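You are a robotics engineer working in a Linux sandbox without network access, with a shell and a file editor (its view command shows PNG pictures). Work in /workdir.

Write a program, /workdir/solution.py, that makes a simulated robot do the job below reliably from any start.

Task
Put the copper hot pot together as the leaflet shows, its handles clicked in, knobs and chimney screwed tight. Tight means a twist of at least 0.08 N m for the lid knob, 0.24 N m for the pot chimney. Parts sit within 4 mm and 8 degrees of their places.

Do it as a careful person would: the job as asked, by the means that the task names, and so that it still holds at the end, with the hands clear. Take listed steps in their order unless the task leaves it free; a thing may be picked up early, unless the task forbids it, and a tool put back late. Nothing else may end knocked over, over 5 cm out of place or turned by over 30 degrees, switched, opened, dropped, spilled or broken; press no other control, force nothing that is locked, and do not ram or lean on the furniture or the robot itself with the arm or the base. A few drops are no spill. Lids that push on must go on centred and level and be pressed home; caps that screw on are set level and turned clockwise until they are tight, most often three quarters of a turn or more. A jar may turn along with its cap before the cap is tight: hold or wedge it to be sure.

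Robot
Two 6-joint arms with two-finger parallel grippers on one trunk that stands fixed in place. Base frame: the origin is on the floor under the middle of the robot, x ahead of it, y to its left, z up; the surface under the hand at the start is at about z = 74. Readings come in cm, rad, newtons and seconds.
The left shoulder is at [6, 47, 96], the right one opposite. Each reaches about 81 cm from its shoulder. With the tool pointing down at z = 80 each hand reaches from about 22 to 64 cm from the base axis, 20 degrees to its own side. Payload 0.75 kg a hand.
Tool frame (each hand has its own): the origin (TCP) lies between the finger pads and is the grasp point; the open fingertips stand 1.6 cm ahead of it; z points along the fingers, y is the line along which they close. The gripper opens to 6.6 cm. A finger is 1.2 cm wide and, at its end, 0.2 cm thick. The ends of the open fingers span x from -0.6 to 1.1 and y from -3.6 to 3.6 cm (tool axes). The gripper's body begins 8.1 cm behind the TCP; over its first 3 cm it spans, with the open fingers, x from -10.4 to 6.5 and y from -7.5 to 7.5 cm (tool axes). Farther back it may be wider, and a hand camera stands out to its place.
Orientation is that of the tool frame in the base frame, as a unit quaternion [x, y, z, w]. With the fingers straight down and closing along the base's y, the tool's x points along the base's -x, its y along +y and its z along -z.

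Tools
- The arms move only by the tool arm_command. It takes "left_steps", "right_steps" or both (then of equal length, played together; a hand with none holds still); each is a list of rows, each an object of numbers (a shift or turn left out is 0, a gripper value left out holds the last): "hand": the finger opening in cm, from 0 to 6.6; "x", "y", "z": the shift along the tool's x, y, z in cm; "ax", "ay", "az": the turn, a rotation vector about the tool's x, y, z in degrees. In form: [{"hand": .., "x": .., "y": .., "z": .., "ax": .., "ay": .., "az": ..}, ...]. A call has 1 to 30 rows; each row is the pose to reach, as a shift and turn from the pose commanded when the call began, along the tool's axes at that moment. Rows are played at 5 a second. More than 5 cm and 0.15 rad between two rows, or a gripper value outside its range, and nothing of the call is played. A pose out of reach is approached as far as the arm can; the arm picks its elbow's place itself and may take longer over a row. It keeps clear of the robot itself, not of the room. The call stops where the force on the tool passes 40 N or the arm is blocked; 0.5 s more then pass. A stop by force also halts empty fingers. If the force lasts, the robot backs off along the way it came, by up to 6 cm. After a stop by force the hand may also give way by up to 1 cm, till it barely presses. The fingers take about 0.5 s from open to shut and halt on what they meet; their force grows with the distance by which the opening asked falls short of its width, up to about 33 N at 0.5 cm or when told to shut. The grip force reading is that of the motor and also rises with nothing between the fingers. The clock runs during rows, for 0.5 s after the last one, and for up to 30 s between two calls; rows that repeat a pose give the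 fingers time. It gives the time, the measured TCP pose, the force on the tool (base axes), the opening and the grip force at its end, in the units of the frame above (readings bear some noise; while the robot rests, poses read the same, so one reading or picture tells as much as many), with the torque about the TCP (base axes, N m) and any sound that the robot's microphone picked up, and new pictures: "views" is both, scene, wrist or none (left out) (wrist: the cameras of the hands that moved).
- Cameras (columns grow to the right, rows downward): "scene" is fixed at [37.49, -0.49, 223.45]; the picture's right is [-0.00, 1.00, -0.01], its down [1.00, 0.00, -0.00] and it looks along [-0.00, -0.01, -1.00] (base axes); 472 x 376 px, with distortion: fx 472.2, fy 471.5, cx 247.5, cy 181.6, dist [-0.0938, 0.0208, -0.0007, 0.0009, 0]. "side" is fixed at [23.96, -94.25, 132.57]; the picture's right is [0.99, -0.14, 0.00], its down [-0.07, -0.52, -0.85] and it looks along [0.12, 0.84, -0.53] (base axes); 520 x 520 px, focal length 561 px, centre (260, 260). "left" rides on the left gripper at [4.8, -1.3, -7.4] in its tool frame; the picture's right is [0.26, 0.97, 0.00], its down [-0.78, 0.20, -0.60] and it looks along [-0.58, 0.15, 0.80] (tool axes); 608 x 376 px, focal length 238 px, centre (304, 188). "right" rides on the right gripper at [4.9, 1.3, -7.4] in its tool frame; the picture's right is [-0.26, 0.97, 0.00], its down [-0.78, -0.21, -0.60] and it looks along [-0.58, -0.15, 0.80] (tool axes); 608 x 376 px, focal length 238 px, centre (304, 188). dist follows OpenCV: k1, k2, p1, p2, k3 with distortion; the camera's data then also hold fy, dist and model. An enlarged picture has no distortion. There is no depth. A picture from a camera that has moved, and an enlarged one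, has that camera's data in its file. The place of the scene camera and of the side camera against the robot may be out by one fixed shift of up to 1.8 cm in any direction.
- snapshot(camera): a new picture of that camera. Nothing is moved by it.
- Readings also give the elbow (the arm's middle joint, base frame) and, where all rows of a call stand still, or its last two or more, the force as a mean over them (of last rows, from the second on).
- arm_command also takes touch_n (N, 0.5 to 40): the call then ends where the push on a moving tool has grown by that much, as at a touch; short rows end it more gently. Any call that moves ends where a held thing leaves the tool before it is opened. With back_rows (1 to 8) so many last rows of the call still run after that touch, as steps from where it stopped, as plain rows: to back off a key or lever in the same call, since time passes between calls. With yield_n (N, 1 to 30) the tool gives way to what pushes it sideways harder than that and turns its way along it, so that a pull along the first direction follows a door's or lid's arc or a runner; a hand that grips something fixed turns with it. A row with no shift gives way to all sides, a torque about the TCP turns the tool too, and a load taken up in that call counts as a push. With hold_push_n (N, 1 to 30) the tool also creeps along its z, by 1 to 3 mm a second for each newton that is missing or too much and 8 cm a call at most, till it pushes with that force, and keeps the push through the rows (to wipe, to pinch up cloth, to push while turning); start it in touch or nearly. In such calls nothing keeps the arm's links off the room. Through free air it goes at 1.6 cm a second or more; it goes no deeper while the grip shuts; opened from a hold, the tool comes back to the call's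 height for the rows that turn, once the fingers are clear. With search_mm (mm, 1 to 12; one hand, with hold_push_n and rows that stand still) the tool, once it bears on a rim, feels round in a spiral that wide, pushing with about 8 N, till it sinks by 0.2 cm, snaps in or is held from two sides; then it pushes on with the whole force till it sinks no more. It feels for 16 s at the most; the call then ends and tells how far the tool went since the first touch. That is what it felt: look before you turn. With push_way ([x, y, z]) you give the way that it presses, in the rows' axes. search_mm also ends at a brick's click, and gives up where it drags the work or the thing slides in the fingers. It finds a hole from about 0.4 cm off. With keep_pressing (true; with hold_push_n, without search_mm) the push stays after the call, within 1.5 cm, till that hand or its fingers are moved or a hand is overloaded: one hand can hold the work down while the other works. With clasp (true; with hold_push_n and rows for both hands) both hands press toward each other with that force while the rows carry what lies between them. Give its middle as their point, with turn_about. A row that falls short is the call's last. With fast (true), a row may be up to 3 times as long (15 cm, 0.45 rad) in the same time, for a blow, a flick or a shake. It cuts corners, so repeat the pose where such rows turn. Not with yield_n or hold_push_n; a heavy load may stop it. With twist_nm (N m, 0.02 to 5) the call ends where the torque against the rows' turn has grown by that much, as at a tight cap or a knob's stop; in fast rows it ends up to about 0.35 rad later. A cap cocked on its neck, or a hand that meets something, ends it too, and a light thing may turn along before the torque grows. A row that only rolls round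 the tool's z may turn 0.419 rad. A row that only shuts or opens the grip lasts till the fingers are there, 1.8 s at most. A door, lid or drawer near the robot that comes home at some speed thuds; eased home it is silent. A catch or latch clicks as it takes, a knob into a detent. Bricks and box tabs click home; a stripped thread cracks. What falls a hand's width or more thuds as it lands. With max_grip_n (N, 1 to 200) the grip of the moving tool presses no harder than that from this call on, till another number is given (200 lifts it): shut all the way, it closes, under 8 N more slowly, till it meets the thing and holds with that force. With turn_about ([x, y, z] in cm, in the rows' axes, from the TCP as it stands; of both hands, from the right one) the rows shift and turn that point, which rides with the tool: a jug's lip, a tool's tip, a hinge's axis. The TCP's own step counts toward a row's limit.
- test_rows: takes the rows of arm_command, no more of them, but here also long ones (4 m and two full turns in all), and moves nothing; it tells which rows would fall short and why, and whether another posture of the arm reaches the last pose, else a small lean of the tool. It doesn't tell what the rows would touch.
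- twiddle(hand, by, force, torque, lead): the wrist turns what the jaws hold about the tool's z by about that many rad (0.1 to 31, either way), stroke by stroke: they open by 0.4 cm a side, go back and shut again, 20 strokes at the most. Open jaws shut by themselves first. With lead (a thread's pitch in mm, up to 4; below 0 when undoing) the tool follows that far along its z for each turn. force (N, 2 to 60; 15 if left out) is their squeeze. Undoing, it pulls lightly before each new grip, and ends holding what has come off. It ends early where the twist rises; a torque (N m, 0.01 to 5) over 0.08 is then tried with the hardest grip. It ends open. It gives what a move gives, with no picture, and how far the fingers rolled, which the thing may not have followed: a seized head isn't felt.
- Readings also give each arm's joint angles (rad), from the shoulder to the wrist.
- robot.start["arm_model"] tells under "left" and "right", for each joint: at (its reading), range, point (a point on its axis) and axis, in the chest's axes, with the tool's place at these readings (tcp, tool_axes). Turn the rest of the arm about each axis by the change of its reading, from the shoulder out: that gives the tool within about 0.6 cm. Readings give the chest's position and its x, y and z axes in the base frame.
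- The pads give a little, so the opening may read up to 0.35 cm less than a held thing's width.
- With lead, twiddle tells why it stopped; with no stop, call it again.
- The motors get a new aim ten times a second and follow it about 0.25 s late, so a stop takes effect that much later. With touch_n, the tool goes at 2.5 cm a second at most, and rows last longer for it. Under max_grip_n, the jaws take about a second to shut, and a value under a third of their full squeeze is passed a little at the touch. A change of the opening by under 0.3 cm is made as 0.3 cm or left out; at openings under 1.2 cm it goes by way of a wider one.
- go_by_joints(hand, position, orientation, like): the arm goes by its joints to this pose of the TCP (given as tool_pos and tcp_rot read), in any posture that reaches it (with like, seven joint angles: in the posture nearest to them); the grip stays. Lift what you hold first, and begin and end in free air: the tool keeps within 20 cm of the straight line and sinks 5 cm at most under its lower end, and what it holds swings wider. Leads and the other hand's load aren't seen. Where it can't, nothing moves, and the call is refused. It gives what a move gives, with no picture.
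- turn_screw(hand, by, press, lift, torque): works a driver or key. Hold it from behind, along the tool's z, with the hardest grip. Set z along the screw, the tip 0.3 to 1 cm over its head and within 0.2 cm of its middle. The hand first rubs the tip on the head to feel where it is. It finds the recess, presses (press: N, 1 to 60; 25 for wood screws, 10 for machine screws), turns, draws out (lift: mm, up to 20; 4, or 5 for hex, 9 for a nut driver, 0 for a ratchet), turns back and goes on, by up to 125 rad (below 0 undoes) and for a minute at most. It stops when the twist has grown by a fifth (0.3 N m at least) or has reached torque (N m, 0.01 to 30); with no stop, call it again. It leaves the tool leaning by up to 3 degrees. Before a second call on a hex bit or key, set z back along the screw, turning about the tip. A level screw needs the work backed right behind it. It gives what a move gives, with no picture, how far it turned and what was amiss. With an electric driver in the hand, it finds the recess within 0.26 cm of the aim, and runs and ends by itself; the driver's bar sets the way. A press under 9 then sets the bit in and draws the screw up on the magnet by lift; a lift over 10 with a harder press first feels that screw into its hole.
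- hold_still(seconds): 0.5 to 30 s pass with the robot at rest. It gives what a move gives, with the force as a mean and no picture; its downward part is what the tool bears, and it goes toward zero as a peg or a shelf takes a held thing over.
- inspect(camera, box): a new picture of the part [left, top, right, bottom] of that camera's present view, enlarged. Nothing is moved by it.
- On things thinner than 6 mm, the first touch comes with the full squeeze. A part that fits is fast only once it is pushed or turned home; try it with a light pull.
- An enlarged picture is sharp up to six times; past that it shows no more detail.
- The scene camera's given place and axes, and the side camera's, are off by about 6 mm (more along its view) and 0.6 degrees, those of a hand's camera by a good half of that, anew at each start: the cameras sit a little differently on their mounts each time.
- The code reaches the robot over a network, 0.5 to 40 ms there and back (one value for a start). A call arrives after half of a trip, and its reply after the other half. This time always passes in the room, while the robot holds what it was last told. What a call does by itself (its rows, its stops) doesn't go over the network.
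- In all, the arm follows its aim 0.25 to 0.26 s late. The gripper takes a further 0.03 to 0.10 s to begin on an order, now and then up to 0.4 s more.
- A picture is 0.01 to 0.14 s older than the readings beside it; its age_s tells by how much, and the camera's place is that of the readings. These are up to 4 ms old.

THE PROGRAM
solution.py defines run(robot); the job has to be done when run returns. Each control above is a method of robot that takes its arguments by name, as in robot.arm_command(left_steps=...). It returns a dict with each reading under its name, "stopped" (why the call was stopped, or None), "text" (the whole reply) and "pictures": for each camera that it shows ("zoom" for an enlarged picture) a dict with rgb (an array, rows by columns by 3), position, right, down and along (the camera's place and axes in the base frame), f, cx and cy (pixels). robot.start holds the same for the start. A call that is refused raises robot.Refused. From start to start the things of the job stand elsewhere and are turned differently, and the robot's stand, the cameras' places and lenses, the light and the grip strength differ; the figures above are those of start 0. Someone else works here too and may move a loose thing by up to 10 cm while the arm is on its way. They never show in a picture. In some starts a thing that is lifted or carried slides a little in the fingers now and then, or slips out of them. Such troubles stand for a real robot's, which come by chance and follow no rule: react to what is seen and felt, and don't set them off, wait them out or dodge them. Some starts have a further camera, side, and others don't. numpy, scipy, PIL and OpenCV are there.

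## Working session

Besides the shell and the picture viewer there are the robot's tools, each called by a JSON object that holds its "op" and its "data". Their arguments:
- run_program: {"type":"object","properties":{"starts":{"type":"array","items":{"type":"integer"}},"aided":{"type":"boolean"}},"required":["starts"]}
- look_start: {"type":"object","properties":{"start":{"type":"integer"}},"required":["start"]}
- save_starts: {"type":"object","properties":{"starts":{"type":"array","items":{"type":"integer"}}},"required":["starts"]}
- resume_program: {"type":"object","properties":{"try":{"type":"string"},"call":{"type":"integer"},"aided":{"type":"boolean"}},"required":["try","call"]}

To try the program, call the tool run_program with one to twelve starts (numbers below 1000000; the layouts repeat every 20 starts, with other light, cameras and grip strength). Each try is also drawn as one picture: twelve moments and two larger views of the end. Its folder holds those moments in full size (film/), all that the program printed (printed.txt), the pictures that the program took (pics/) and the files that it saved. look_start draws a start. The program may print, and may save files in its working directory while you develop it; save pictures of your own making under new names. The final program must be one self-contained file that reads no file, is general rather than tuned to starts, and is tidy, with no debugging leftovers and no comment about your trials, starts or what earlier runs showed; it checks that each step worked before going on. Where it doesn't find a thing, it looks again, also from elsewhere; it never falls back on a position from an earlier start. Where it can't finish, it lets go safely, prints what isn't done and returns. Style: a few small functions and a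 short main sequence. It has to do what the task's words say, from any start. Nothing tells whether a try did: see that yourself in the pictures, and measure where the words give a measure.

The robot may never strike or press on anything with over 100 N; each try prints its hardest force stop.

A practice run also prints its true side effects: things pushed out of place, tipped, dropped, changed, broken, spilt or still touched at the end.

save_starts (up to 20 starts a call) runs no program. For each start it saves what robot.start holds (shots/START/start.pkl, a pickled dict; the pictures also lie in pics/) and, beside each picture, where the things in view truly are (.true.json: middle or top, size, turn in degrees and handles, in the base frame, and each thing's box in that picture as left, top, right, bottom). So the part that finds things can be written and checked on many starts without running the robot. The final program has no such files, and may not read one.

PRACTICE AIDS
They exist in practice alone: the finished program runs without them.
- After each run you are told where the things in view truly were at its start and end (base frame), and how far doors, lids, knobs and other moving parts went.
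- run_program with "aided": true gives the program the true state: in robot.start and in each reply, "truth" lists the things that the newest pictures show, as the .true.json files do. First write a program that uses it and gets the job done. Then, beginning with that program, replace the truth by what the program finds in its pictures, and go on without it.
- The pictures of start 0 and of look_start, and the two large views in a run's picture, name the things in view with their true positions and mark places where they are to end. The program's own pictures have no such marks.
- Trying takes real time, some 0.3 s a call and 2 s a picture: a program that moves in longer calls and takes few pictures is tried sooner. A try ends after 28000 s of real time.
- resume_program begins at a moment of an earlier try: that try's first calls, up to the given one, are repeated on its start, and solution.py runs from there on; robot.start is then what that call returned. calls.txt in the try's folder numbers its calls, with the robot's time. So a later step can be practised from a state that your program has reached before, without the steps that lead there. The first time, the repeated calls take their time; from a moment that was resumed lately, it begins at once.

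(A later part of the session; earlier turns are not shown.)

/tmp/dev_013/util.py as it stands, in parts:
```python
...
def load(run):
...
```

```bash
cd /workdir/dev; cat i_steps.py z_main.py z_res.py hooks.py log.py see.py util.py t2.py fake.py b.sh build.py
```

```text
# ---------------------------------------------------------------- putting parts in

# Where a part is tried next when it has met a rim.
PECKS = .1 * np.array([(0, 0), (0, 0), (0, .7), (0, -.7), (.8, 0), (-.8, 0), (0, 1.4), (0, -1.4), (1.2, 1.2), (-1.2, -1.2),
                       (1.2, -1.2), (-1.2, 1.2)])
DOOR_TO_LEFT = 186


def cut_corner(world, arm, divider):
    """Looks at a divider's face: above 0 if its cut corner is on the side where it is thought to be."""
    tries = [divider.pose @ hand_pose((0, -4 * side, 11), 90 * side) for side in (1, -1)]
    travel(world, arm, min(tries, key=lambda T: arm.strain(T[None])[0]))
    view = look(world, arm, divider)
    side = np.sign(apply(inv(divider.pose), view.camera[:3, 3])[1])
    spots = lattice([.9, 1.2, 1.5, 1.8], [.4 * side], [.2, .4, .6])
    uv = view.project(apply(divider.pose, np.r_[spots, spots * (-1, 1, 1)])).astype(np.float32)
    free, held = cv2.remap(tints(view).sum(0), uv[None], None, cv2.INTER_LINEAR).reshape(2, -1).mean(1)
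    mark('cut', score=free - held)
    return free - held


def offset(thing, base, seat):
    return inv(base.pose @ seat) @ thing.pose


def standoff(thing, base, seat):
    """How far the highest point of a part's underside is above its seat."""
    points = thing.shape.points
    return apply(offset(thing, base, seat), points[points[:, 2] < .01])[:, 2].max()


def line_up(world, arm, thing, goal, point=(0, 0, 0)):
    """Brings a point of a held part to where goal(), a pose for the part, has it."""
    for tries in (3, 2):
        arm.reach(tool_for(thing, goal()), apply(thing.local, point), .06, 4., tries)
        look(world, arm)
        if norm((apply(goal(), point) - apply(thing.pose, point))[:2]) < .07:
            break


def lower_in(world, arm, thing, base, seat):
    """Brings a held part over its seat and lowers it; where it meets a rim, it is lifted and tried again."""
    part, over = PARTS[thing.kind], lambda shift, z: base.pose @ seat @ at(*shift, z)

    def sinks(shift, z):
        arm.move(tool_for(thing, over(shift, z)), speed=3.)
        return standoff(thing, base, seat) < max(z, part.rest) + .35

    travel(world, arm, tool_for(thing, over(part.aside, part.depth + (3.5 if any(part.aside) else 2))))
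    look(world, arm, world.pot, thing)
    arm.reach(tool_for(thing, over(part.aside, part.depth + .9)), thing.local[:3, 3], .15, 6., 2)
    look(world, arm, thing)
    for shift in PECKS:
        line_up(world, arm, thing, lambda: over(shift, part.depth + .35))
        down = all(sinks(shift, z) for z in [*np.arange(part.depth - .7, part.rest + .3, -1.6), part.rest - .25])
        look(world, arm, thing)
        mark('peck', down=down, height=standoff(thing, base, seat), off=offset(thing, base, seat)[:3, 3])
        if down and standoff(thing, base, seat) < part.rest + .3:
            return
        arm.move(at(z=part.depth + .5 - offset(thing, base, seat)[2, 3]) @ arm.pose, speed=4.)
    raise Mishap(f"the {thing.kind} does not go in")


def slide_in(world, arm, pan, pot, seat):
    """Slides the ash pan in between the rails, nose down so that its handle clears the tray's rim."""
    nose, behind = at(0, 8), lambda: -offset(pan, pot, seat)[1, 3]

    def before(back, rise, side=0.):
        return pot.pose @ seat @ at(side, -back, rise) @ nose @ pose(turn=(-min(2.5, back + .8), 0, 0)) @ inv(nose)

    def advances(back, side):
        arm.move(tool_for(pan, before(back, .1 if back > 0 else 0, side)), speed=2.5)
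        mark('slid', off=offset(pan, pot, seat)[:3, 3])
        return behind() < max(back, 0) + .35

    if norm(offset(pan, pot, seat)[:3, 3] * (8, 1, 4)) > 11:
        travel(world, arm, tool_for(pan, before(17, 2.5)))
        look(world, arm, pot, pan)
        arm.reach(tool_for(pan, before(12.6, 1)), within=.15, speed=5., tries=2)
    for side in (0, 0, .1, -.1, .2, -.2, .3, -.3):
        arm.move(tool_for(pan, before(10.2, .4, side)), speed=3.)
        look(world, arm, pot, pan)
        line_up(world, arm, pan, lambda: before(10.2, .3, side), nose[:3, 3])
        if all(advances(back, side * back / 9) for back in (8.9, 8.1, 6, 3, 1, -.35)):
            return
        world.blur(pot, flat(.15, 1.5))
    raise Mishap("the pan does not go in")


def press_home(world, arm, handle, pot, seat):
    for force in (5, 10, 15, 20, 25):
        reply = arm.move(tool_for(handle, pot.pose @ seat @ at(z=-.1)), speed=2., rest=4, push=(0, 0, -force))
        look(world, arm, handle)
        mark('press', force=force, off=offset(handle, pot, seat)[:3, 3])
        if "click" in reply["text"]:
            break


def screw(world, arm, thing):
    torque, force = {"knob": (.13, 15), "chimney": (.35, 25)}[thing.kind]
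    for _ in range(1):
        reply = arm.call("twiddle", hand=arm.side, by=12., force=force, torque=torque, lead=1.5)
        arm.aim, arm.aim_q = arm.chain(arm.q)[0][0], arm.q
        look(world, arm)


def free_seats(world, kind):
    """The seats for a kind of part that are still empty, each as (what it is on, where)."""
    pot = world.pot
    seats = {"pan": [(pot, at(0, -4.4, .6))], "grate": [(pot, at(z=8.38))], "charcoal": [(pot, at(z=8.81))],
             "divider": [(pot, at(yaw=yaw) @ at(6.55, 0, 5.95)) for yaw in (45, 135, 225, 315)],
             "handle": [(pot, at(x, 0, 9.6, 90)) for x in (11.43, -11.43)],
             "lid": [(pot, at(z=11.48, yaw=yaw)) for yaw in (0, 180)],
             "knob": [(lid, at(0, -6.46, 1.5)) for lid in world.all("lid")], "chimney": [(pot, at(z=13.03))],
             "pipe": [(world.all("chimney")[0], at(z=6.33))], "cap": [(world.all("pipe")[0], at(z=4.23))]}[kind]
    taken = [apply(thing.pose, PARTS[kind].point) for thing in world.all(kind) if thing.placed]
    return [(base, seat) for base, seat in seats if all(norm(apply(base.pose @ seat, PARTS[kind].point) - p) > 3 for p in taken)]


def best_seat(world, arm, thing):
    """The cost, grip and seat that suit an arm best."""
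    kind, plans = thing.kind, []
    turns = {"pan": [0], "divider": [0], "lid": [0], "handle": [0, 180]}.get(kind, ROUND)
    holds = inv(thing.local)[None] if thing.carrier is arm else grips(kind, [0] if kind in ("knob", "chimney") else PITCHES)
    for base, seat in free_seats(world, kind):
        cost, hold, goal = choose(world, arm, thing, np.array([base.pose @ seat @ at(yaw=turn) for turn in turns]), holds)
        plans.append((cost, hold, base, inv(base.pose) @ goal))
    mark('plan', kind=kind, cost=np.array([plan[0] for plan in plans]))
    return min(plans, key=lambda plan: plan[0])


def fetch(world, thing):
    """Turns the pot, or the part, till an arm can bring the part in, and picks it up."""
    kind, pot = thing.kind, world.pot
    arm = min(world.arms, key=lambda arm: norm(thing.pose[:2, 3] - arm.shoulder[:2]))
    move_pot(world, DOOR_TO_LEFT if kind == "pan" else yaw_of(pot.pose))
    if kind == "divider" and cut_corner(world, arm, thing) < 0:
        world.flip(thing)
    cost, hold, base, seat = best_seat(world, arm, thing)
    if kind == "pan" and cost > 20:
        _, hold, goal = choose(world, arm, thing, at(*thing.pose[:3, 3], yaw_of(pot.pose))[None], grips(kind))
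        take(world, arm, thing, hold)
        lift(world, arm, thing)
        put_down(world, arm, thing, goal)
        cost, hold, base, seat = best_seat(world, arm, thing)
    elif cost > 3 and kind in ("divider", "handle", "lid", "knob"):
        out = apply(base.pose @ seat, PARTS[kind].point)[:2] - pot.pose[:2, 3]
        home = arm.shoulder[:2] - pot.pose[:2, 3]
        turn = wrap(np.degrees(np.arctan2(home[1], home[0]) - np.arctan2(out[1], out[0])))
        move_pot(world, yaw_of(pot.pose) + turn - (45 * np.sign(turn) if kind == "divider" else 0))
        cost, hold, base, seat = best_seat(world, arm, thing)
    park(world, world.other(arm))
    inside = thing.carrier is pot
    take(world, arm, thing, hold)
    if not (inside and kind == "pan"):
        lift(world, arm, thing)


def install(world, thing):
    if thing.carrier not in world.arms:
        fetch(world, thing)
    arm, kind = thing.carrier, thing.kind
    _, _, base, seat = best_seat(world, arm, thing)
    (slide_in if kind == "pan" else lower_in)(world, arm, thing, base, seat)
    if kind == "handle":
        press_home(world, arm, thing, base, seat)
    if kind in ("knob", "chimney"):
        world.hand_over(thing, base, thing.pose, (.05, .05, .3, 1, 1, 1))
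        screw(world, arm, thing)
    let_go(world, arm, thing, base, base.pose @ seat)
    look(world, arm, thing)
    off = offset(thing, base, seat)
    mark('placed', kind=kind, off=off[:3, 3], turn=turn_of(off))
    thing.placed = True


# ---------------------------------------------------------------- trouble

def back_off(world, arm):
    """Brings a hand away from whatever it was at; it keeps only a part that it still holds."""
    thing = held_by(world, arm)
    if thing is world.pot:
        let_go(world, arm, thing, None, upright(thing.pose, TABLE))
    elif thing and holds(arm, thing):
        return
    elif thing:
        world.hand_over(thing, None, upright(thing.pose, TRAY), flat(1, 5))
    if arm.gap < 6.4:
        arm.grip(min(6.6, arm.gap + 1.2), rest=3)
        arm.move(arm.pose @ BACK, speed=6.)
        arm.grip(6.6)


def recover(world, thing):
    """Clears the view and finds the pot and a part afresh."""
    for arm in world.arms:
        back_off(world, arm)
        park(world, arm)
    find_again(world, world.pot)
    if thing and thing.carrier not in (*world.arms, *world.family(world.pot)):
        find_again(world, thing)


def persist(world, step, thing=None, tries=2):
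    """Does a step, and begins it anew after a mishap."""
    for attempt in range(tries):
        try:
            if attempt:
                recover(world, thing)
            return step(world, thing) if thing else step(world)
        except Mishap as mishap:
            print(f"trouble: {mishap}")
            mark('MISHAP', what=str(mishap))
    raise Mishap("it was tried several times")


ORDER = ["pan", "grate", "charcoal"] + ["divider"] * 4 + ["handle"] * 2 + ["lid"] * 2 + ["knob"] * 2 + ["chimney", "pipe", "cap"]


def prepare(robot):
    world = World(robot)
    for arm in world.arms:
        side = np.sign(arm.shoulder[1])
        arm.swing_to(hand_pose((11, 27 * side, 105), -90 * side))
    survey(world)
    for thing in world.things:
        world.blur(thing, flat(.08, .7))
    for arm in world.arms:
        calibrate(world, arm)
    persist(world, find_door)
    return world


def run(robot):
    world = resumed(robot) or prepare(robot)
    for k, kind in enumerate(ORDER):
        if k >= sum(t.placed for t in world.things):
            checkpoint(world, k)
            persist(world, install, min((t for t in world.all(kind) if not t.placed), key=lambda t: t.pose[0, 3]))
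    for arm in world.arms:
        park(world, arm)


def run(robot):
    world = restore(robot, RESUME(robot))
    move_pot(world, 185)
    checkpoint(world, 'pot')
    move_pot(world, 40)


# ================================================================ DEV HOOKS
import pickle as _pk, time as _tm, traceback as _tb, sys as _sys, io as _io
np.set_printoptions(precision=2, suppress=True, linewidth=170)
cv2.setNumThreads(1)
LOG = []
NCALL = [0]
def mark(tag, **k):
    LOG.append(dict(name='mark', tag=tag, n=NCALL[0], **k))
class Spy:
    def __init__(s, robot):
        s._r = robot; s.start = robot.start; s.Refused = robot.Refused; s.last = r = robot.start; s.key = r['t'], [r['left_tool_pos'], r['right_tool_pos']]
        LOG.append(dict(name='start', tag='', reply=_pack(robot.start), n=0))
    def __getattr__(s, name):
        def f(**k):
            who = []; fr = _sys._getframe(1)
            while fr and fr.f_code.co_name != 'run':
                who.append(fr.f_code.co_name); fr = fr.f_back
            r = getattr(s._r, name)(**k); NCALL[0] += 1; s.last = r
            if 't' in r and 'left_tool_pos' in r: s.key = r['t'], [r['left_tool_pos'], r['right_tool_pos']]
            LOG.append(dict(name=name, tag='', args=k, reply=_pack(r), n=NCALL[0], wall=_tm.time(), cpu=_tm.process_time(), who=who[::-1]))
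            return r
        return f
def _pack(r):
    r = dict(r)
    if r.get('pictures'):
        r['pictures'] = {c: {**p, 'rgb': None} for c, p in r['pictures'].items()}
    return r
class _P(_pk.Pickler):
    def persistent_id(s, o):
        if isinstance(o, Spy): return 'robot'
        if isinstance(o, type) and o.__name__ in ('World', 'Arm', 'Thing', 'Shape'): return 'class ' + o.__name__
        if isinstance(o, Shape):
            for k, v in SHAPES.items():
                if v is o: return 'shape ' + k
            return 'none'
def _dumps(world):
    b = _io.BytesIO(); _P(b).dump(world); return b.getvalue()
def _loads(data, robot):
    class U(_pk.Unpickler):
        def persistent_load(s, k):
            return robot if k == 'robot' else None if k == 'none' else globals()[k[6:]] if k[:5] == 'class' else SHAPES[k[6:]]
    return U(_io.BytesIO(data)).load()
def checkpoint(world, name):
    world.robot.hold_still(seconds=.5); mark('checkpoint', label=name)
    open(f'world_{name}.pkl', 'wb').write(_pk.dumps((_dumps(world), world.robot.start['pictures']['scene'] if not hasattr(world, '_scene') else world._scene, NCALL[0], *world.robot.key)))
def resumed(robot):
    import glob
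    if robot.start['t'] < 1: return None
    for path in sorted(glob.glob('/workdir/runs/*/world_*.pkl'))[::-1]:
        key = _pk.load(open(path, 'rb'))[3:]
        if key and abs(key[0] - robot.start['t']) < .6 and np.allclose(key[1], [robot.start['left_tool_pos'], robot.start['right_tool_pos']], atol=.1):
            return restore(robot, path)
    raise RuntimeError('no checkpoint')
def restore(robot, path):
    data, scene, n = _pk.load(open(path, 'rb'))[:3]; world = _loads(data, robot); world._scene = scene; NCALL[0] = n
    robot.start = dict(robot.start); robot.start['pictures'] = {**(robot.start.get('pictures') or {}), 'scene': scene}
    return world
_refine = World.refine
def _logged_refine(world, view, things, sought=(), reaches=(6, 3, 3)):
    before = [t.pose for t in world.things]; arms = [a.pose for a in world.arms]
    out = _refine(world, view, things, sought, reaches)
    mark('refine', camera=view.camera, side=getattr(view.eye.carrier, 'side', 'scene'), before=before, arms0=arms, arms=[a.pose for a in world.arms], gaps=[a.gap for a in world.arms],
         things=[(t.kind, t.pose, getattr(t.carrier, 'side', getattr(t.carrier, 'kind', None)), out.get(t)) for t in world.things], sought=[s[0].kind for s in sought],
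         fingers=[v for t, v in out.items() if t.kind == 'fingers'])
    return out
World.refine = _logged_refine
_follow = Arm.follow
def _logged_follow(arm, path, speed, *a, **k):
    goal = arm.true_chain(path[-1])[0][0]; start = arm.pose
    try:
        return _follow(arm, path, speed, *a, **k)
    finally:
        mark('follow', side=arm.side, start=start, goal=goal, got=arm.pose, q=arm.q, want=path[-1])
Arm.follow = _logged_follow
_run = run
def run(robot):
    try:
        _run(Spy(robot))
    except BaseException:
        print(_tb.format_exc()[-700:])
    finally:
        _pk.dump(LOG, open('log.pkl', 'wb'))
"""python3 dev/log.py RUN first last : one line per call"""
import sys
sys.path.insert(0,'/workdir/dev')
from util import *
def f(a,n=2): return ' '.join(f'%.{n}f'%x for x in np.atleast_1d(a))
def truths(r): return [truth_pose(t)+(t['tilt'],) for t in r.get('truth') or [] if t['name'] in NAMES]
def show(run,a=0,b=1e9,L=None):
    L=L or load(run); last=None
    for l in L[1:]:
        if l['name']!='mark': last=l
        if not a<=l['n']<=b: continue
        if l['name']!='mark':
            r=l['reply']; k=l['args']; side=k.get('hand') or ('left' if 'left_steps' in k else 'right')
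            s=f"{l['n']} {'/'.join([w for w in l['who'] if w not in('follow','_logged_follow','play','call','picture','hand_view','move','look')][-2:])}"
            if l['name'] in('snapshot','inspect'): print(l['n'],'PIC',end=' '); continue
            s+=f" t{r['t']:.0f} {side[0]} F {f(r[side+'_ft_force'],0)} Tz {r[side+'_torque'][2]:.2f} gap {r[side+'_finger_gap']:.2f}/{r[side+'_finger_force']:.0f}"
            if r['stopped']: s+=' STOP '+r['stopped'][:75]
            extra=[x for x in r['text'].splitlines() if not x.startswith(('t:','left_','right_','chest','truth','left joints','right joints')) and x.strip() and x!=r['stopped']]
            print('\n'+s,' | '.join(extra)[:200] if l['name'] not in('arm_command','go_by_joints','hold_still') or 'hear' in r['text'] else '',end=' ')
        elif l['tag']=='follow':
            print('z %.2f miss'%l['got'][2,3],f(10*gap_between(l['goal'],l['got'])[:3],1),end=' ')
        elif l['tag']=='refine':
            if l['side']=='scene': continue
            k=l['side']=='right'; D=gap_between(l['arms0'][k],l['arms'][k]); s='%.1fmm %.1fd'%(10*norm(D[:3]),np.degrees(norm(D[3:])))
            for (kind,T,c,ag),B in zip(l['things'],l['before']):
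                if ag is not None and (kind=='pot' or c in('left','right') or norm(T[:2,3]-l['arms'][k][:2,3])<3.2 or kind in l['sought']) and kind!='tray':
                    s+=f' | {kind[:4]}{"*" if c in("left","right") else ""} {ag:.2f} d%.1f'%(10*norm((inv(l['arms0'][k])@B)[:3,3]-(inv(l['arms'][k])@T)[:3,3]))
                    tt=[(n,G,ti) for n,G,ti in truths(last['reply']) if n==kind]
                    if tt:
                        n,G,ti=min(tt,key=lambda o:norm(o[1][:3,3]-T[:3,3])); s+=' e(%s) tilt %.1f/%s'%(f(10*(T[:3,3]-G[:3,3]),0),tilt_of(T),ti)+(' yaw %.0f'%wrap(yaw_of(T)-yaw_of(G),180 if kind=='handle' else 360) if kind in('pot','pan','divider','handle','lid') else '')
            print(s,end=' ')
        elif l['tag']=='spot' and 'far' not in l: print('<%s %.2f>'%(l['kind'][:3],l['near']),end=' ')
        else: print('['+' '.join(f'{k} '*(k not in('tag','kind'))+(f(v) if isinstance(v,(float,np.floating,np.ndarray)) else str(v)) for k,v in l.items() if k not in('name','n'))+']',end=' ')
    print()
if __name__=='__main__': show(sys.argv[1],*map(int,sys.argv[2:]))
"""python3 dev/see.py RUN cols scale call... : pictures with the fitted outlines (-call: plain)"""
import sys
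sys.path.insert(0,'/workdir/dev')
from util import *
def view_of(L,n):
    l=[l for l in L if l['n']==n and l['name'] in('snapshot','inspect')][0]; p=list(l['reply']['pictures'].values())[0]
    m=[m for m in L if m['n']==n and m['tag']=='refine']; m=m[-1] if m else None
    return View(p,Thing('camera',m['camera'] if m else camera_of(p))),m
if __name__=='__main__':
    ims=[]; run=None
    for a in sys.argv[3:]:
        if '_' in a: run=a; L=load(run); continue
        crop=None
        if ':' in a: a,crop=a.split(':'); crop=list(map(int,crop.split(',')))
        n=int(a); v,m=view_of(L,abs(n)); sc=float(sys.argv[2]); th=[]
        if m and n>0:
            th=[(SHAPES[k],T) for k,T,c,ag in m['things']]
            if m['side']!='scene': k=int(m['side']=='right'); th.append((Shape(*finger_pieces(m['gaps'][k])),m['arms'][k]))
        im=overlay(v,th,sc,spacing=5,text=f'{run} {n}')
        ims.append(im.crop([int(c*sc) for c in crop]) if crop else im)
    mont(ims,'/workdir/pics/m.png',int(sys.argv[1]),1)
import os
os.environ['OMP_NUM_THREADS']='1'; os.environ['OPENBLAS_NUM_THREADS']='1'
import sys,pickle,json,glob,time
sys.path[:0]=['/workdir/dev','/workdir']
for _p in sorted(glob.glob('/workdir/dev/[a-o]_*.py')): exec(compile(open(_p).read(),_p,'exec'))
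cv2.setNumThreads(1)
from PIL import Image, ImageDraw
from mont import mont
np.set_printoptions(precision=2,suppress=True,linewidth=170)
def overlay(v,things,scale=2,occ=(),spacing=3,text='',gamma=.7,colour=(0,255,255)):
    """things, occ: lists of (shape, T)"""
    im=cv2.resize((255*(v.rgb/255.)**gamma).astype(np.uint8),None,fx=scale,fy=scale,interpolation=cv2.INTER_CUBIC)
    solids=[v.solid(*a) for a in list(things)+list(occ)]
    for sh,T in things:
        m=v.outline(sh,T,solids,spacing)
        for u in v.project(apply(T,m[:,0])): cv2.circle(im,tuple(np.round(((u+.5)*scale-.5)*16).astype(int)),int(5*scale),colour,-1,cv2.LINE_AA,4)
    cv2.putText(im,str(text),(4,16),0,.5,(255,255,0),1)
    return Image.fromarray(im)
NAMES={'copper hot pot':'pot','ash pan':'pan','fire grate':'grate','charcoal stick':'charcoal','broth divider':'divider','half lid':'lid','draught pipe':'pipe','damper cap':'cap','loop handle':'handle','lid knob':'knob','pot chimney':'chimney'}
def truth_pose(t):
    n=NAMES[t['name']]; T=at(*t['centre'][:2],t['foot_top_z'][0],t['yaw'])
    if n=='lid': T=T@at(0,5.02)
    if n=='handle': T=T@at(yaw=90)
    return n,T
def truth_things(s):
    seen={}
    for f in glob.glob(f'/workdir/shots/{s%20}/pics/*.true.json'):
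        for t in json.load(open(f))['things']: seen[t['name'],tuple(t['centre'])]=t
    return [truth_pose(seen[k]) for k in sorted(seen)]
class Lazy(dict):
    def __getitem__(s,k):
        if k=='rgb' and s.get('rgb') is None: return np.array(Image.open(s['file']).convert('RGB'))
        return dict.__getitem__(s,k)
def load(run):
    L=pickle.load(open(f'/workdir/runs/{run}/log.pkl','rb'))
    files=sorted(glob.glob(f'/workdir/runs/{run}/pics/*.png'),key=lambda f:int(os.path.basename(f).split('_')[0]))
    need=[(l,c) for l in L[1:] for c in (l.get('reply',{}).get('pictures') or {})]
    later=files[len(files)-len(need):]
    for (l,c),f in zip(need,later):
        p=l['reply']['pictures'][c]=Lazy(l['reply']['pictures'][c],file=f)
        if p.get('rgb') is not None and p['rgb'].ndim<3: p['rgb']=cv2.imdecode(p['rgb'],1)
    P=L[0]['reply'].get('pictures') or {}
    for c in P: P[c]=Lazy(P[c],file=f'/workdir/runs/{run}/pics/000_{c}.png',rgb=None)
    return L
class Stub:
    def __init__(s,start): s.start=start
import sys
sys.path.insert(0,'dev')
from util import *
run=lambda s:f'{9+s//10:03d}_start{s}'
def surveyed(s):
    L=load(run(s)); w=World(Stub(L[0]['reply']))
    whole=L[3]['reply']['pictures']['scene']
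    def ov(T=None,half=None):
        if T is None: return View(whole,w.overhead)
        k=6 if half[0]<15 else 4 if T[1,3]<0 else 5
        p=L[k]['reply']['pictures']['zoom']; return View(p,w.overhead,inv(camera_of(whole))@camera_of(p))
    w.overhead_view=ov; survey(w); del w.overhead_view; return w,L
if __name__=='__main__':
  for s in map(int,sys.argv[1:]):
    t0=time.time(); w,L=surveyed(s); tt=truth_things(s); E=[]; line=''
    for t in w.things:
        c=[T for n,T in tt if n==t.kind]
        if c:
            T=min(c,key=lambda T:norm(T[:2,3]-t.pose[:2,3])); P=TURNS.get(t.kind,(1e-3,))[0]
            E.append((t.kind,t.pose[:2,3],T[:2,3],wrap(yaw_of(t.pose)-yaw_of(T),P) if t.kind not in('grate','charcoal') else 0))
    A=np.array([np.r_[e[1],1] for e in E]); B=np.array([e[2] for e in E]); k=norm(A[:,:2]-B,axis=1)<5
    R=norm(A@np.linalg.lstsq(A[k],B[k],rcond=None)[0]-B,axis=1)
    bad=[(e[0],round(float(r),1),round(float(e[3]))) for e,r in zip(E,R) if r>.45 or abs(e[3])>4]
    low={k:(round(min([t.score for t in w.all(k)]+[9]),2),round(float(w.runner_up[k]),2)) for k in KIT}
    print(s,len(w.things),'front %.1f'%(w.front+np.median(B[:,0]-A[:,0])),bad,' '.join(f'{k} {a:.2f}/{b:.2f}' for k,(a,b) in low.items() if a-b<.2),'%.0fs'%(time.time()-t0),flush=True)
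    w.robot=w.left.robot=w.right.robot=None; pickle.dump(w,open(f'/tmp/world{s}.pkl','wb'))
"""Kinematic smoke test: python3 dev/fake.py 0 1 2 (uses solution.py as built, no vision, no contact)."""
import os
os.environ['OMP_NUM_THREADS']='1'; os.environ['OPENBLAS_NUM_THREADS']='1'
import pickle,sys,time,numpy as np
sys.path[:0]=['/workdir','/workdir/dev']
import solution as S
import util as U
class Fake:
    class Refused(Exception): pass
    def __init__(s,n):
        s.n=n; s.start=pickle.load(open(f'/workdir/shots/{n}/start.pkl','rb')); s.A={h:S.Arm(s,h) for h in('left','right')}; s.r=dict(s.start); s.t=0; s.worst={}; s.calls=0
    def put(s,h,T):
        a=s.A[h]; q,m=a.solve(T[None],a.q); a.q=q[0]; a.aim=T
        if m[0]>.05 or (abs(q[0,3:])>3.05).any() or q[0,4]>2.19: print('  LIMIT',h,q[0],m)
        s.r[h+'_tool_pos']=T[:3,3]; s.r[h+'_tcp_rot']=S.Rotation.from_matrix(T[:3,:3]).as_quat(); s.r[h+'_joint angles']=np.insert(q[0],2,0)
    def go_by_joints(s,hand,position,orientation,like):
        s.A[hand].q=np.array(like)[S.JOINTS]; s.put(hand,S.frame_of(S.Rotation.from_quat(orientation).as_matrix().T,position)); s.t+=2; return dict(s.r)
    def arm_command(s,**k):
        s.calls+=1
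        for h in s.A:
            T0=P=s.A[h].aim
            for r in k.get(h+'_steps',[]):
                T=T0@S.pose([r.get(a,0) for a in 'xyz'],[r.get('a'+a,0) for a in 'xyz']); g=S.gap_between(P,T); P=T; s.t+=.2
                assert S.norm(g[:3])<5 and (S.norm(g[3:])<.15 or S.norm(g[:3])<1e-6 and S.norm(g[3:])<.419),g
                s.put(h,T)
                if 'hand' in r:
                    near=getattr(s,'taken',None)
                    s.r[h+'_finger_gap']=r['hand'] if r['hand']>0 else S.PARTS[near.kind].width
        s.t+=.5
        return dict(s.r)
    def twiddle(s,**k): return dict(s.r,text='the twist rose')
def survey(w):
    o=pickle.load(open(f'/tmp/world{w.robot._r.n}.pkl','rb')); tt=U.truth_things(w.robot._r.n); w.robot._r.world=w; w.front=o.front
    for t in o.things:
        T=t.pose; c=[T for n,T in tt if n==t.kind]
        if t.kind in('pot','divider'): T=S.at(*T[:3,3],S.yaw_of(min(c,key=lambda C:S.norm(C[:2,3]-T[:2,3]))))
        w.add(S.Thing(t.kind,S.upright(T,S.TABLE if t.kind in('pot','tray') else S.TRAY)),S.flat(.1,1))
    w.pot=w.all('pot')[0]
class V:
    def __getattr__(s,k): return lambda *a,**k: np.ones((9,2,3))
if __name__=='__main__':
    import __main__; __main__.World,__main__.Thing,__main__.Arm,__main__.Shape=S.World,S.Thing,S.Arm,S.Shape
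    S.survey=survey; S.World.refine=lambda w,v,things,*a,**k:{t:1. for t in things}; S.World.hand_view=lambda w,a:V()
    S.Arm.lag=lambda a,q,way,push:0*q; S.checkpoint=lambda *a:None; S.cut_corner=lambda *a:1.; S.World.scan_yaw=lambda *a:None; S.World.spot=lambda *a:1.
    import builtins
    U.World,U.Thing,U.Arm,U.Shape
    sys.modules['builtins'].__dict__.update(World=S.World,Thing=S.Thing,Arm=S.Arm,Shape=S.Shape)
    sys.modules['util'].__dict__.update(World=S.World,Thing=S.Thing,Arm=S.Arm,Shape=S.Shape)
    _take,_choose=S.take,S.choose
    def take(w,a,t,hold,*r,**k):
        print(f'{a.side[0]}:{t.kind[:3]}/%.0f'%(180-S.tilt_of(hold)),end=' '); w.robot._r.taken=t; return _take(w,a,t,hold,*r,**k)
    S.take=take
    for n in map(int,sys.argv[1:]):
        f=Fake(n); t0=time.time(); print(n,end=' '); S.LOG.clear()
        try: S._run(S.Spy(f))
        except S.Mishap as e: print('MISHAP',e)
        print('t %.0f calls %d cpu %.0f'%(f.t,f.calls,time.time()-t0),flush=True)
cd /workdir; python3 dev/build.py $(cd dev; ls [a-o]_*.py | sed 's/.py$//') ${1:-z_main} hooks && python3 -c "import solution"
import sys
parts=sys.argv[1:]
open('/workdir/solution.py','w').write(''.join(open(f'/workdir/dev/{p}.py').read() for p in parts))
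```

View /workdir/start0/pics/000_scene.png

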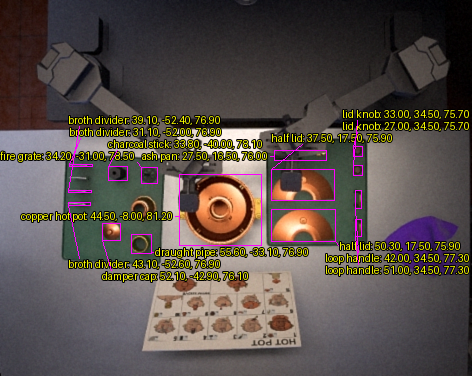

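View /workdir/start0/pics/000_side.png

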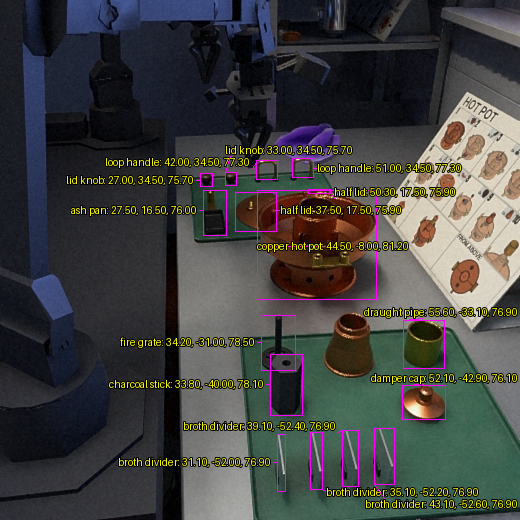

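```bash
cd /workdir; ls runs | tail -12; ls runs/014_start4 runs/013_start12; python3 dev/log.py 014_start4 | grep -n -i "checkpoint\|STOP\|MISHAP" | cut -c1-330; nproc; free -g | head -2
```

```text
011_start3
012_start0
012_start10
012_start16
013_start1
013_start12
013_start19
013_start4
014_start1
014_start12
014_start19
014_start4
runs/013_start12:
calls.txt
film
film.png
log.pkl
pics
printed.txt
solution.py
world_0.pkl
world_1.pkl
world_2.pkl
world_3.pkl
world_4.pkl
world_5.pkl
world_6.pkl
world_7.pkl
world_8.pkl

runs/014_start4:
calls.txt
film
film.png
log.pkl
pics
printed.txt
solution.py
world_0.pkl
world_1.pkl
world_2.pkl
world_3.pkl
world_4.pkl
world_5.pkl
11:19 checkpoint t50 r F -6 -14 -2 Tz -0.03 gap 6.60/0  [checkpoint label 0] 
83:118 checkpoint t177 r F 0 2 0 Tz 0.03 gap 6.60/0  [checkpoint label 1] [plan grate cost 0.15] 
109:153 checkpoint t223 r F 2 2 -5 Tz -0.01 gap 6.60/0  [checkpoint label 2] [plan charcoal cost 1.81] 
131:183 checkpoint t261 r F 5 9 -2 Tz -0.01 gap 6.58/0  [checkpoint label 3] 
155:217 checkpoint t304 r F 2 4 -4 Tz -0.03 gap 6.60/0  [checkpoint label 4] 
191:269 checkpoint t363 r F 9 10 -2 Tz 0.02 gap 6.58/0  [checkpoint label 5] 
211:297 line_up/reach t407 r F -1 0 1 Tz -0.15 gap 0.13/33 STOP stopped in row 14 (right hand): the force on the tool passed its limit at 4  z 94.84 miss 5.0 3.0 43.2 [MISHAP what the right arm stopped: stopped in row 14 (right hand): the force on the tool passed its limit at 40 N (the readings are from after the stop); the comm
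218:307 line_up/reach t430 r F 1 -1 10 Tz -0.28 gap 0.13/34 STOP stopped in row 7 (right hand): the force on the tool passed its limit at 40  z 95.86 miss 6.7 5.8 77.5 [MISHAP what the right arm stopped: stopped in row 7 (right hand): the force on the tool passed its limit at 40 N (the readings are from after the stop); the comm
2
               total        used        free      shared  buff/cache   available
Mem:               3           0           3           0           0           3
```

```bash
cd /workdir; python3 dev/log.py 013_start12 | grep -n -i "checkpoint\|STOP\|MISHAP\|placed" | cut -c1-260; python3 dev/log.py 014_start4 269 310 | cut -c1-420
```

```text
20:32 checkpoint t74 r F 1 1 -6 Tz 0.09 gap 6.59/0  [checkpoint label 0] [plan pan cost 2.40] 
43:65 let_go/grip t121 l F 7 -7 -8 Tz 0.10 gap 6.59/0  66 PIC 0.9mm 0.3d | pot 0.57 d1.2 e(3 4 -0) tilt 0.2/0 yaw 1 | pan 0.40 d2.3 e(4 -4 -2) tilt 0.3/0 yaw -0 [placed pan off -0.08 -0.18 -0.00 turn 0.09 -0.10 -1.00] 
44:67 checkpoint t122 r F 1 2 0 Tz 0.00 gap 6.59/0  [checkpoint label 1] [plan grate cost 0.11] 
60:89 let_go/grip t157 r F 3 3 -3 Tz 0.02 gap 6.59/0  90 PIC 0.2mm 0.0d | pot 0.74 d0.3 e(3 4 0) tilt 0.2/0 yaw 1 | grat 0.40 d1.1 e(4 3 -1) tilt 0.2/0 [placed grate off 0.01 -0.09 0.02 turn 0.08 0.03 0.20] 
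61:91 checkpoint t159 r F 3 4 -4 Tz 0.00 gap 6.59/0  [checkpoint label 2] [plan charcoal cost 1.63] 
82:118 let_go/grip t195 r F 2 3 -5 Tz -0.02 gap 6.59/0  119 PIC 0.2mm 0.0d | pot 0.74 d0.2 e(3 4 0) tilt 0.2/0 yaw 1 | char 0.77 d1.9 e(4 4 -1) tilt 0.2/0 | grat 0.40 d0.2 e(5 3 -1) tilt 0.2/0 [placed charcoal off -0.12 -0.11 0.06 turn 0.25 -0.27 0.14] 
83:120 checkpoint t197 r F 2 3 -5 Tz 0.02 gap 6.59/0  [checkpoint label 3] 
101:145 let_go/grip t231 r F -0 -0 -6 Tz 0.04 gap 6.59/0  146 PIC 0.3mm 0.2d | pot 0.70 d0.6 e(3 4 0) tilt 0.2/0 yaw 0 | divi 0.80 d0.8 e(5 4 -0) tilt 0.1/0 yaw -0 [placed divider off 0.04 0.02 -0.01 turn 0.03 0.06 -0.47] 
102:147 checkpoint t233 r F 1 1 -6 Tz -0.01 gap 6.59/0  [checkpoint label 4] 
122:174 let_go/grip t270 r F -0 2 -6 Tz 0.00 gap 6.59/0  175 PIC 0.1mm 0.3d | pot 0.68 d0.7 e(3 4 0) tilt 0.2/0 yaw 0 | divi 0.76 d0.6 e(3 4 -0) tilt 0.1/0 yaw -0 | divi 0.59 d0.5 e(5 4 0) tilt 0.2/0 yaw -0 [placed divider off 0.02 -0.08 -0.01 turn 0.19 0.04 -
123:176 checkpoint t272 r F 1 2 -6 Tz 0.00 gap 6.59/0  [checkpoint label 5] 
143:203 let_go/grip t312 r F 4 8 -3 Tz -0.05 gap 6.59/0  204 PIC 0.2mm 0.4d | pot 0.71 d0.9 e(3 4 0) tilt 0.2/0 yaw 0 | divi 0.82 d0.3 e(3 3 -0) tilt 0.2/0 yaw 0 | divi -0.05 d3.3 e(12 -2 -0) tilt 0.0/4 yaw -179 | divi 0.80 d0.7 e(5 4 0) tilt 0.1/0 yaw 0 [plac
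144:205 checkpoint t314 r F 3 8 -3 Tz 0.00 gap 6.59/0  [checkpoint label 6] 
177:250 let_go/grip t382 r F 2 3 -4 Tz 0.01 gap 6.59/0  251 PIC 0.1mm 0.1d | pot 0.74 d0.3 e(3 3 1) tilt 0.4/0 yaw 0 | divi 0.79 d0.5 e(4 2 1) tilt 0.1/0 yaw -1 | divi 0.53 d0.2 e(4 4 1) tilt 0.3/0 yaw -1 | divi 0.69 d1.3 e(6 -1 -9) tilt 0.4/5 yaw 180 [placed 
178:252 checkpoint t384 r F 5 5 -3 Tz -0.02 gap 6.59/0  [checkpoint label 7] [plan handle cost 0.28] 
202:286 let_go/grip t430 l F -5 6 -3 Tz 0.01 gap 6.59/0  287 PIC 0.1mm 0.1d | pot 0.04 d0.2 e(43 99 1) tilt 0.4/0 yaw -12 | hand 0.02 d0.2 e(-0 -23 92) tilt 0.4/78 yaw -35 [placed handle off 0.01 -0.00 0.01 turn -0.03 0.00 0.06] 
203:288 checkpoint t431 r F 1 2 -0 Tz 0.02 gap 6.59/0  [checkpoint label 8] [plan handle cost 10.35] 

269 checkpoint t363 r F 9 10 -2 Tz 0.02 gap 6.58/0  [checkpoint label 5] 
270 cut_corner/travel t364 r F -1 -0 -6 Tz 0.00 gap 6.58/0  z 91.18 miss -0.7 -0.2 0.9 
271 cut_corner/travel t369 r F 0 -0 5 Tz 0.09 gap 6.58/0  z 85.32 miss -0.5 -0.2 -0.1 272 PIC <div 0.60> 0.4mm 0.2d | divi 0.63 d0.9 e(3 -1 -0) tilt 0.3/0 yaw -180 | divi 0.59 d1.0 e(3 -0 -1) tilt 0.3/0 yaw -180 [cut score -1.54] [plan divider cost 8.12 0.70] 
273 take/travel t373 r F -10 2 1 Tz 0.03 gap 6.58/0  z 83.62 miss -0.1 -0.6 0.9 274 PIC <div 0.78> 0.5mm 0.2d | pot 0.58 d1.9 e(3 -1 -1) tilt 0.1/0 yaw -0 | divi 0.74 d0.6 e(3 -1 -1) tilt 0.3/0 yaw 0 | divi 0.62 d0.4 e(3 -0 -1) tilt 0.3/0 yaw -180 
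275 take/reach t374 r F 3 1 5 Tz 0.03 gap 6.58/0  z 81.81 miss -0.6 -0.2 0.7 276 PIC <div 0.77> 0.6mm 0.0d | pot 0.58 d0.7 e(3 -1 -1) tilt 0.1/0 yaw -0 | divi 0.72 d0.6 e(3 -1 -1) tilt 0.3/0 yaw 0 | divi 0.48 d0.6 e(3 -0 -1) tilt 0.3/0 yaw -180 
277 take/reach t376 r F -5 1 3 Tz -0.04 gap 2.05/0  z 81.65 miss -1.1 -0.4 -0.8 
278 take/reach t378 r F 2 -1 5 Tz 0.05 gap 2.05/0  z 79.31 miss -0.9 -0.2 -0.2 
279 take/grip t379 r F -1 -1 5 Tz -0.08 gap 0.13/33  
280 fetch/lift t381 r F -2 0 -8 Tz -0.05 gap 0.13/32  z 82.36 miss 0.4 -0.4 0.8 281 PIC <div 0.53> 0.0mm 0.0d | divi* 0.49 d0.2 e(3 0 -0) tilt 0.3/0 yaw 0 | divi 0.50 d0.2 e(3 -0 -1) tilt 0.3/0 yaw -180 [plan divider cost 8.54 0.80] 
282 lower_in/travel t386 r F -5 -14 -3 Tz -0.01 gap 0.13/32  z 97.86 miss -0.1 -0.9 0.5 
283 lower_in/travel t388 r F 2 3 5 Tz -0.03 gap 0.13/33  z 92.82 miss 0.1 -0.1 0.0 284 PIC <pot 0.77> <div 0.57> 0.6mm 0.3d | pot 0.75 d1.1 e(3 -1 -1) tilt 0.1/0 yaw -0 | divi* 0.52 d0.1 e(3 -1 -2) tilt 0.5/1 yaw -0 
285 lower_in/reach t390 r F 1 2 4 Tz 0.01 gap 0.13/33  z 90.17 miss 0.0 -0.5 -0.4 286 PIC <div 0.52> 0.6mm 0.1d | pot 0.75 d0.6 e(3 -1 -1) tilt 0.1/0 yaw -0 | divi* 0.53 d0.0 e(3 -1 -3) tilt 0.5/0 yaw 0 
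287 line_up/reach t392 r F 7 18 -0 Tz -0.04 gap 0.13/33  z 89.72 miss 1.2 0.3 0.6 
288 line_up/reach t393 r F 8 16 -0 Tz 0.05 gap 0.13/33  z 89.69 miss 0.4 0.5 0.3 
289 line_up/reach t394 r F 6 15 -1 Tz 0.09 gap 0.13/33  z 89.57 miss 0.3 -0.1 -0.9 290 PIC 0.3mm 0.0d | pot 0.79 d0.3 e(3 -1 -1) tilt 0.1/0 yaw -0 | divi* 0.54 d0.1 e(3 -1 -2) tilt 0.1/0 yaw -0 
291 <genexpr>/sinks t396 r F 2 4 4 Tz 0.02 gap 0.13/33  z 88.72 miss -0.3 -0.4 1.1 
292 <genexpr>/sinks t397 r F 1 3 4 Tz 0.01 gap 0.13/33  z 87.00 miss -0.3 -0.3 -0.1 
293 <genexpr>/sinks t399 r F -1 -2 3 Tz 0.02 gap 0.13/33  z 85.43 miss 0.3 -0.4 0.3 
294 <genexpr>/sinks t400 r F 2 2 9 Tz 0.06 gap 0.13/34  z 84.75 miss 0.6 -0.2 2.0 295 PIC [spot divider near 0.50 count 37 far 0.70 motion -4.89 0.01 -1.42 -0.55 81.52 13.06] 0.7mm 0.1d | pot 0.72 d0.8 e(3 -1 -1) tilt 0.1/0 yaw -0 [peck down True height 1.17 off -4.84 0.04 -1.49] 
296 install/lower_in t404 r F 0 -0 -7 Tz 0.00 gap 0.13/33  z 91.27 miss -0.2 0.7 0.5 
297 line_up/reach t407 r F -1 0 1 Tz -0.15 gap 0.13/33 STOP stopped in row 14 (right hand): the force on the tool passed its limit at 4  z 94.84 miss 5.0 3.0 43.2 [MISHAP what the right arm stopped: stopped in row 14 (right hand): the force on the tool passed its limit at 40 N (the readings are from after the stop); the commanded pose is now the measured one] 
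298 park/travel t409 r F -0 2 -7 Tz -0.29 gap 0.13/33  z 99.54 miss -0.9 -0.2 9.0 
299 park/travel t414 r F 3 9 5 Tz -0.03 gap 0.13/33  z 105.20 miss -1.3 -0.8 2.0 300 PIC [again pot score 0.62 by 0.17 -0.09 yaw 179.68] [plan divider cost 384.20 225.88] 
301 lower_in/travel t423 r F 12 10 -4 Tz 0.30 gap 0.13/33  z 99.45 miss -1.0 -1.2 6.9 
302 lower_in/travel t425 r F -8 -11 7 Tz 0.07 gap 0.13/33  z 94.77 miss 0.9 0.1 10.0 303 PIC <pot 0.90> <div 0.79> 0.4mm 0.3d | pot 0.88 d1.5 e(2 -1 -0) tilt 0.0/0 yaw 0 | divi* 0.08 d2.3 e(-22 19 -25) tilt 3.7/80 yaw 44 
304 lower_in/reach t427 r F 8 2 22 Tz -0.06 gap 0.13/33  z 94.34 miss 5.9 3.0 28.2 
305 lower_in/reach t428 r F 7 1 22 Tz -0.08 gap 0.13/33  z 94.31 miss 5.7 3.2 27.9 306 PIC [spot divider near 0.38 count 28 far 0.83 motion 0.02 -0.41 1.20 -1.22 20.39 -2.49] 0.2mm 0.1d | pot 0.92 d0.3 e(3 -1 -0) tilt 0.1/0 yaw 0 | divi* 0.36 d3.4 e(-20 25 -12) tilt 16.3/78 yaw 30 
307 line_up/reach t430 r F 1 -1 10 Tz -0.28 gap 0.13/34 STOP stopped in row 7 (right hand): the force on the tool passed its limit at 40  z 95.86 miss 6.7 5.8 77.5 [MISHAP what the right arm stopped: stopped in row 7 (right hand): the force on the tool passed its limit at 40 N (the readings are from after the stop); the commanded pose is now the measured one] 
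```

```bash
cd /workdir; python3 dev/log.py 014_start12 44 85 | cut -c1-330; python3 - <<'E'
import sys
sys.path.insert(0,'dev')
from util import *
L=load('014_start12')
l=[l for l in L if l['name']=='snapshot' and l['n']>50][0]
print(l['reply']['truth'][:3])
E
```

```text
44 take/travel t86 l F 1 -0 5 Tz -0.07 gap 6.59/0  z 94.36 miss -2.6 -3.0 -1.4 
45 take/travel t89 l F 1 -0 5 Tz -0.16 gap 6.59/0  z 80.88 miss -1.2 1.1 -0.7 46 PIC <pan 0.65> 2.2mm 0.5d | pot 0.38 d4.7 e(3 -0 -0) tilt 0.1/0 yaw -0 | pan 0.60 d2.5 e(4 1 0) tilt 0.0/0 yaw -0 
47 take/reach t91 l F 2 1 5 Tz -0.13 gap 6.59/0  z 79.41 miss -1.2 -0.9 -1.1 48 PIC <pan 0.64> 0.5mm 0.1d | pot 0.42 d0.8 e(3 -0 -0) tilt 0.2/0 yaw -0 | pan 0.62 d0.4 e(4 1 0) tilt 0.0/0 yaw -1 
49 take/reach t93 l F -1 -2 -9 Tz 0.12 gap 3.40/0  z 79.44 miss -0.5 -1.5 -0.8 
50 take/reach t94 l F 6 -2 -8 Tz 0.15 gap 3.40/0  z 79.55 miss 0.0 -1.0 0.4 
51 take/reach t96 l F -4 3 5 Tz -0.17 gap 3.40/0  z 77.46 miss 1.7 -0.5 1.4 
52 take/reach t97 l F 3 0 5 Tz -0.11 gap 3.40/0  z 77.34 miss -0.7 -0.6 0.2 
53 take/grip t99 l F 2 1 9 Tz -0.16 gap 1.49/21  
54 fetch/lift t100 l F 1 -0 -10 Tz 0.13 gap 1.49/21  z 80.34 miss 0.6 -0.4 0.2 55 PIC <pan 0.52> 0.1mm 0.1d | pot 0.41 d0.2 e(3 -0 -1) tilt 0.2/0 yaw -0 | pan* 0.47 d0.5 e(3 1 1) tilt 0.4/0 yaw -1 [plan pan cost 2.08] 
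56 slide_in/travel t103 l F 0 1 -8 Tz -0.09 gap 1.49/21  z 80.78 miss 0.6 -0.2 -0.7 57 PIC <pot 0.46> <pan 0.53> 0.4mm 0.0d | pot 0.40 d0.4 e(3 -1 -1) tilt 0.2/0 yaw -0 | pan* 0.46 d0.2 e(3 1 3) tilt 2.4/2 yaw -2 
58 slide_in/reach t107 l F -5 5 5 Tz -0.20 gap 1.49/21  z 78.86 miss 0.8 1.2 -1.3 
59 slide_in/reach t108 l F 7 -6 -9 Tz 0.09 gap 1.49/21  z 78.83 miss -0.3 1.0 -1.5 
60 install/slide_in t110 l F -6 6 6 Tz -0.14 gap 1.49/21  z 78.36 miss 2.0 0.1 -0.3 61 PIC <pot 0.37> <pan 0.47> 0.6mm 0.1d | pot 0.34 d0.6 e(3 -1 -0) tilt 0.2/0 yaw -0 | pan* 0.45 d0.1 e(2 1 4) tilt 2.1/2 yaw -2 
62 line_up/reach t112 l F 5 -3 -5 Tz -0.08 gap 1.49/22  z 78.26 miss 0.8 0.0 -0.4 
63 line_up/reach t113 l F 6 -6 -7 Tz 0.02 gap 1.49/21  z 78.26 miss 0.6 0.2 -0.4 
64 line_up/reach t114 l F 7 -4 -6 Tz 0.07 gap 1.49/21  z 78.27 miss 0.5 0.3 -0.3 65 PIC 0.2mm 0.0d | pot 0.37 d0.2 e(3 -1 -1) tilt 0.2/0 yaw -0 | pan* 0.43 d0.0 e(2 1 2) tilt 2.5/2 yaw -2 
66 line_up/reach t116 l F 7 -4 -5 Tz -0.16 gap 1.49/21  z 78.29 miss 0.7 0.0 -0.1 
67 line_up/reach t117 l F -0 -1 -5 Tz 0.14 gap 1.49/21  z 78.28 miss -0.2 0.7 -0.3 68 PIC 0.1mm 0.0d | pot 0.39 d0.2 e(3 -1 -1) tilt 0.2/0 yaw -0 | pan* 0.44 d0.0 e(2 2 2) tilt 2.4/1 yaw -2 
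69 <genexpr>/advances t119 l F -5 6 4 Tz -0.15 gap 1.49/21  z 77.98 miss -2.1 1.0 -1.3 [slid off 0.22 -9.02 0.30] 
70 <genexpr>/advances t120 l F -8 17 5 Tz 0.22 gap 1.51/21  z 77.81 miss -0.9 5.8 -3.0 [slid off 0.04 -8.73 0.04] 
71 install/slide_in t122 l F 7 -7 -7 Tz -0.14 gap 1.51/21  z 78.08 miss -1.4 0.9 -3.3 72 PIC <pot 0.37> [spot pan near 0.28 count 244 far 0.49 motion -0.04 0.17 0.64 5.55 -1.76 0.73] 0.1mm 0.0d | pot 0.37 d0.7 e(2 3 -0) tilt 0.2/0 yaw 1 | pan* 0.48 d0.9 e(3 -0 4) tilt 3.4/3 yaw -0 
73 line_up/reach t124 l F -6 6 4 Tz 0.12 gap 1.51/21  z 78.35 miss 0.5 -1.3 -0.1 
74 line_up/reach t126 l F 7 -7 -8 Tz -0.02 gap 1.49/21  z 78.32 miss 0.2 -0.1 -0.5 
75 line_up/reach t127 l F 5 -3 -8 Tz 0.07 gap 1.49/21  z 78.32 miss -0.1 0.0 -0.4 76 PIC 0.1mm 0.0d | pot 0.40 d0.1 e(3 3 -0) tilt 0.2/0 yaw 1 | pan* 0.49 d0.2 e(4 1 2) tilt 2.3/2 yaw -0 
77 line_up/reach t128 l F 1 -2 -7 Tz 0.00 gap 1.49/22  z 78.42 miss 1.8 -1.2 0.5 
78 line_up/reach t129 l F 8 -6 -7 Tz 0.00 gap 1.49/21  z 78.32 miss 0.3 1.2 -0.5 79 PIC 0.1mm 0.0d | pot 0.36 d0.2 e(3 3 -0) tilt 0.2/0 yaw 1 | pan* 0.49 d0.1 e(4 1 3) tilt 2.4/2 yaw -0 
80 <genexpr>/advances t131 l F -5 14 8 Tz 0.13 gap 1.51/21  z 78.13 miss 0.7 4.2 -0.5 [slid off -0.12 -9.32 0.35] 
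81 install/slide_in t132 l F 7 -6 -8 Tz -0.07 gap 1.51/21  z 78.35 miss -0.5 0.9 -1.3 82 PIC <pot 0.42> [spot pan near 0.39 count 272 far 0.51 motion 0.05 0.09 0.22 2.17 -0.29 -0.32] 0.1mm 0.0d | pot 0.34 d0.2 e(3 4 -1) tilt 0.2/0 yaw 1 | pan* 0.48 d0.8 e(4 -1 -0) tilt 0.8/0 yaw 0 
83 line_up/reach t136 l F -6 7 2 Tz 0.05 gap 1.51/21  z 78.39 miss 0.2 -0.5 -0.4 84 PIC 0.2mm 0.0d | pot 0.41 d0.3 e(3 4 -1) tilt 0.2/0 yaw 1 | pan* 0.46 d0.2 e(4 0 3) tilt 2.3/2 yaw -0 
85 line_up/reach t137 l F 8 -6 -8 Tz -0.05 gap 1.51/21  z 78.39 miss -0.5 -0.4 -0.5 
[{'name': 'copper hot pot', 'centre': [30.5, -3.0, 81.2], 'size': [24.6, 20.8, 14.5], 'yaw': -173.0, 'tilt': 0, 'foot_top_z': [74.0, 88.5]}, {'name': 'ash pan', 'centre': [27.5, 21.5, 79.0], 'size': [4.4, 16.0, 3.2], 'yaw': -179.0, 'tilt': 0, 'foot_top_z': [77.4, 80.7]}, {'name': 'fire grate', 'centre': [33.8, -23.0, 78.5], 'size': [4.9, 5.2, 8.2], 'yaw': -102.0, 'tilt': 0, 'foot_top_z': [74.4, 82.6]}]
```

```bash
cd /workdir; python3 dev/see.py 2 4 014_start12 -68:220,120,420,300 68:220,120,420,300 -48:220,120,420,300 48:220,120,420,300
```

```text
(no output)
```

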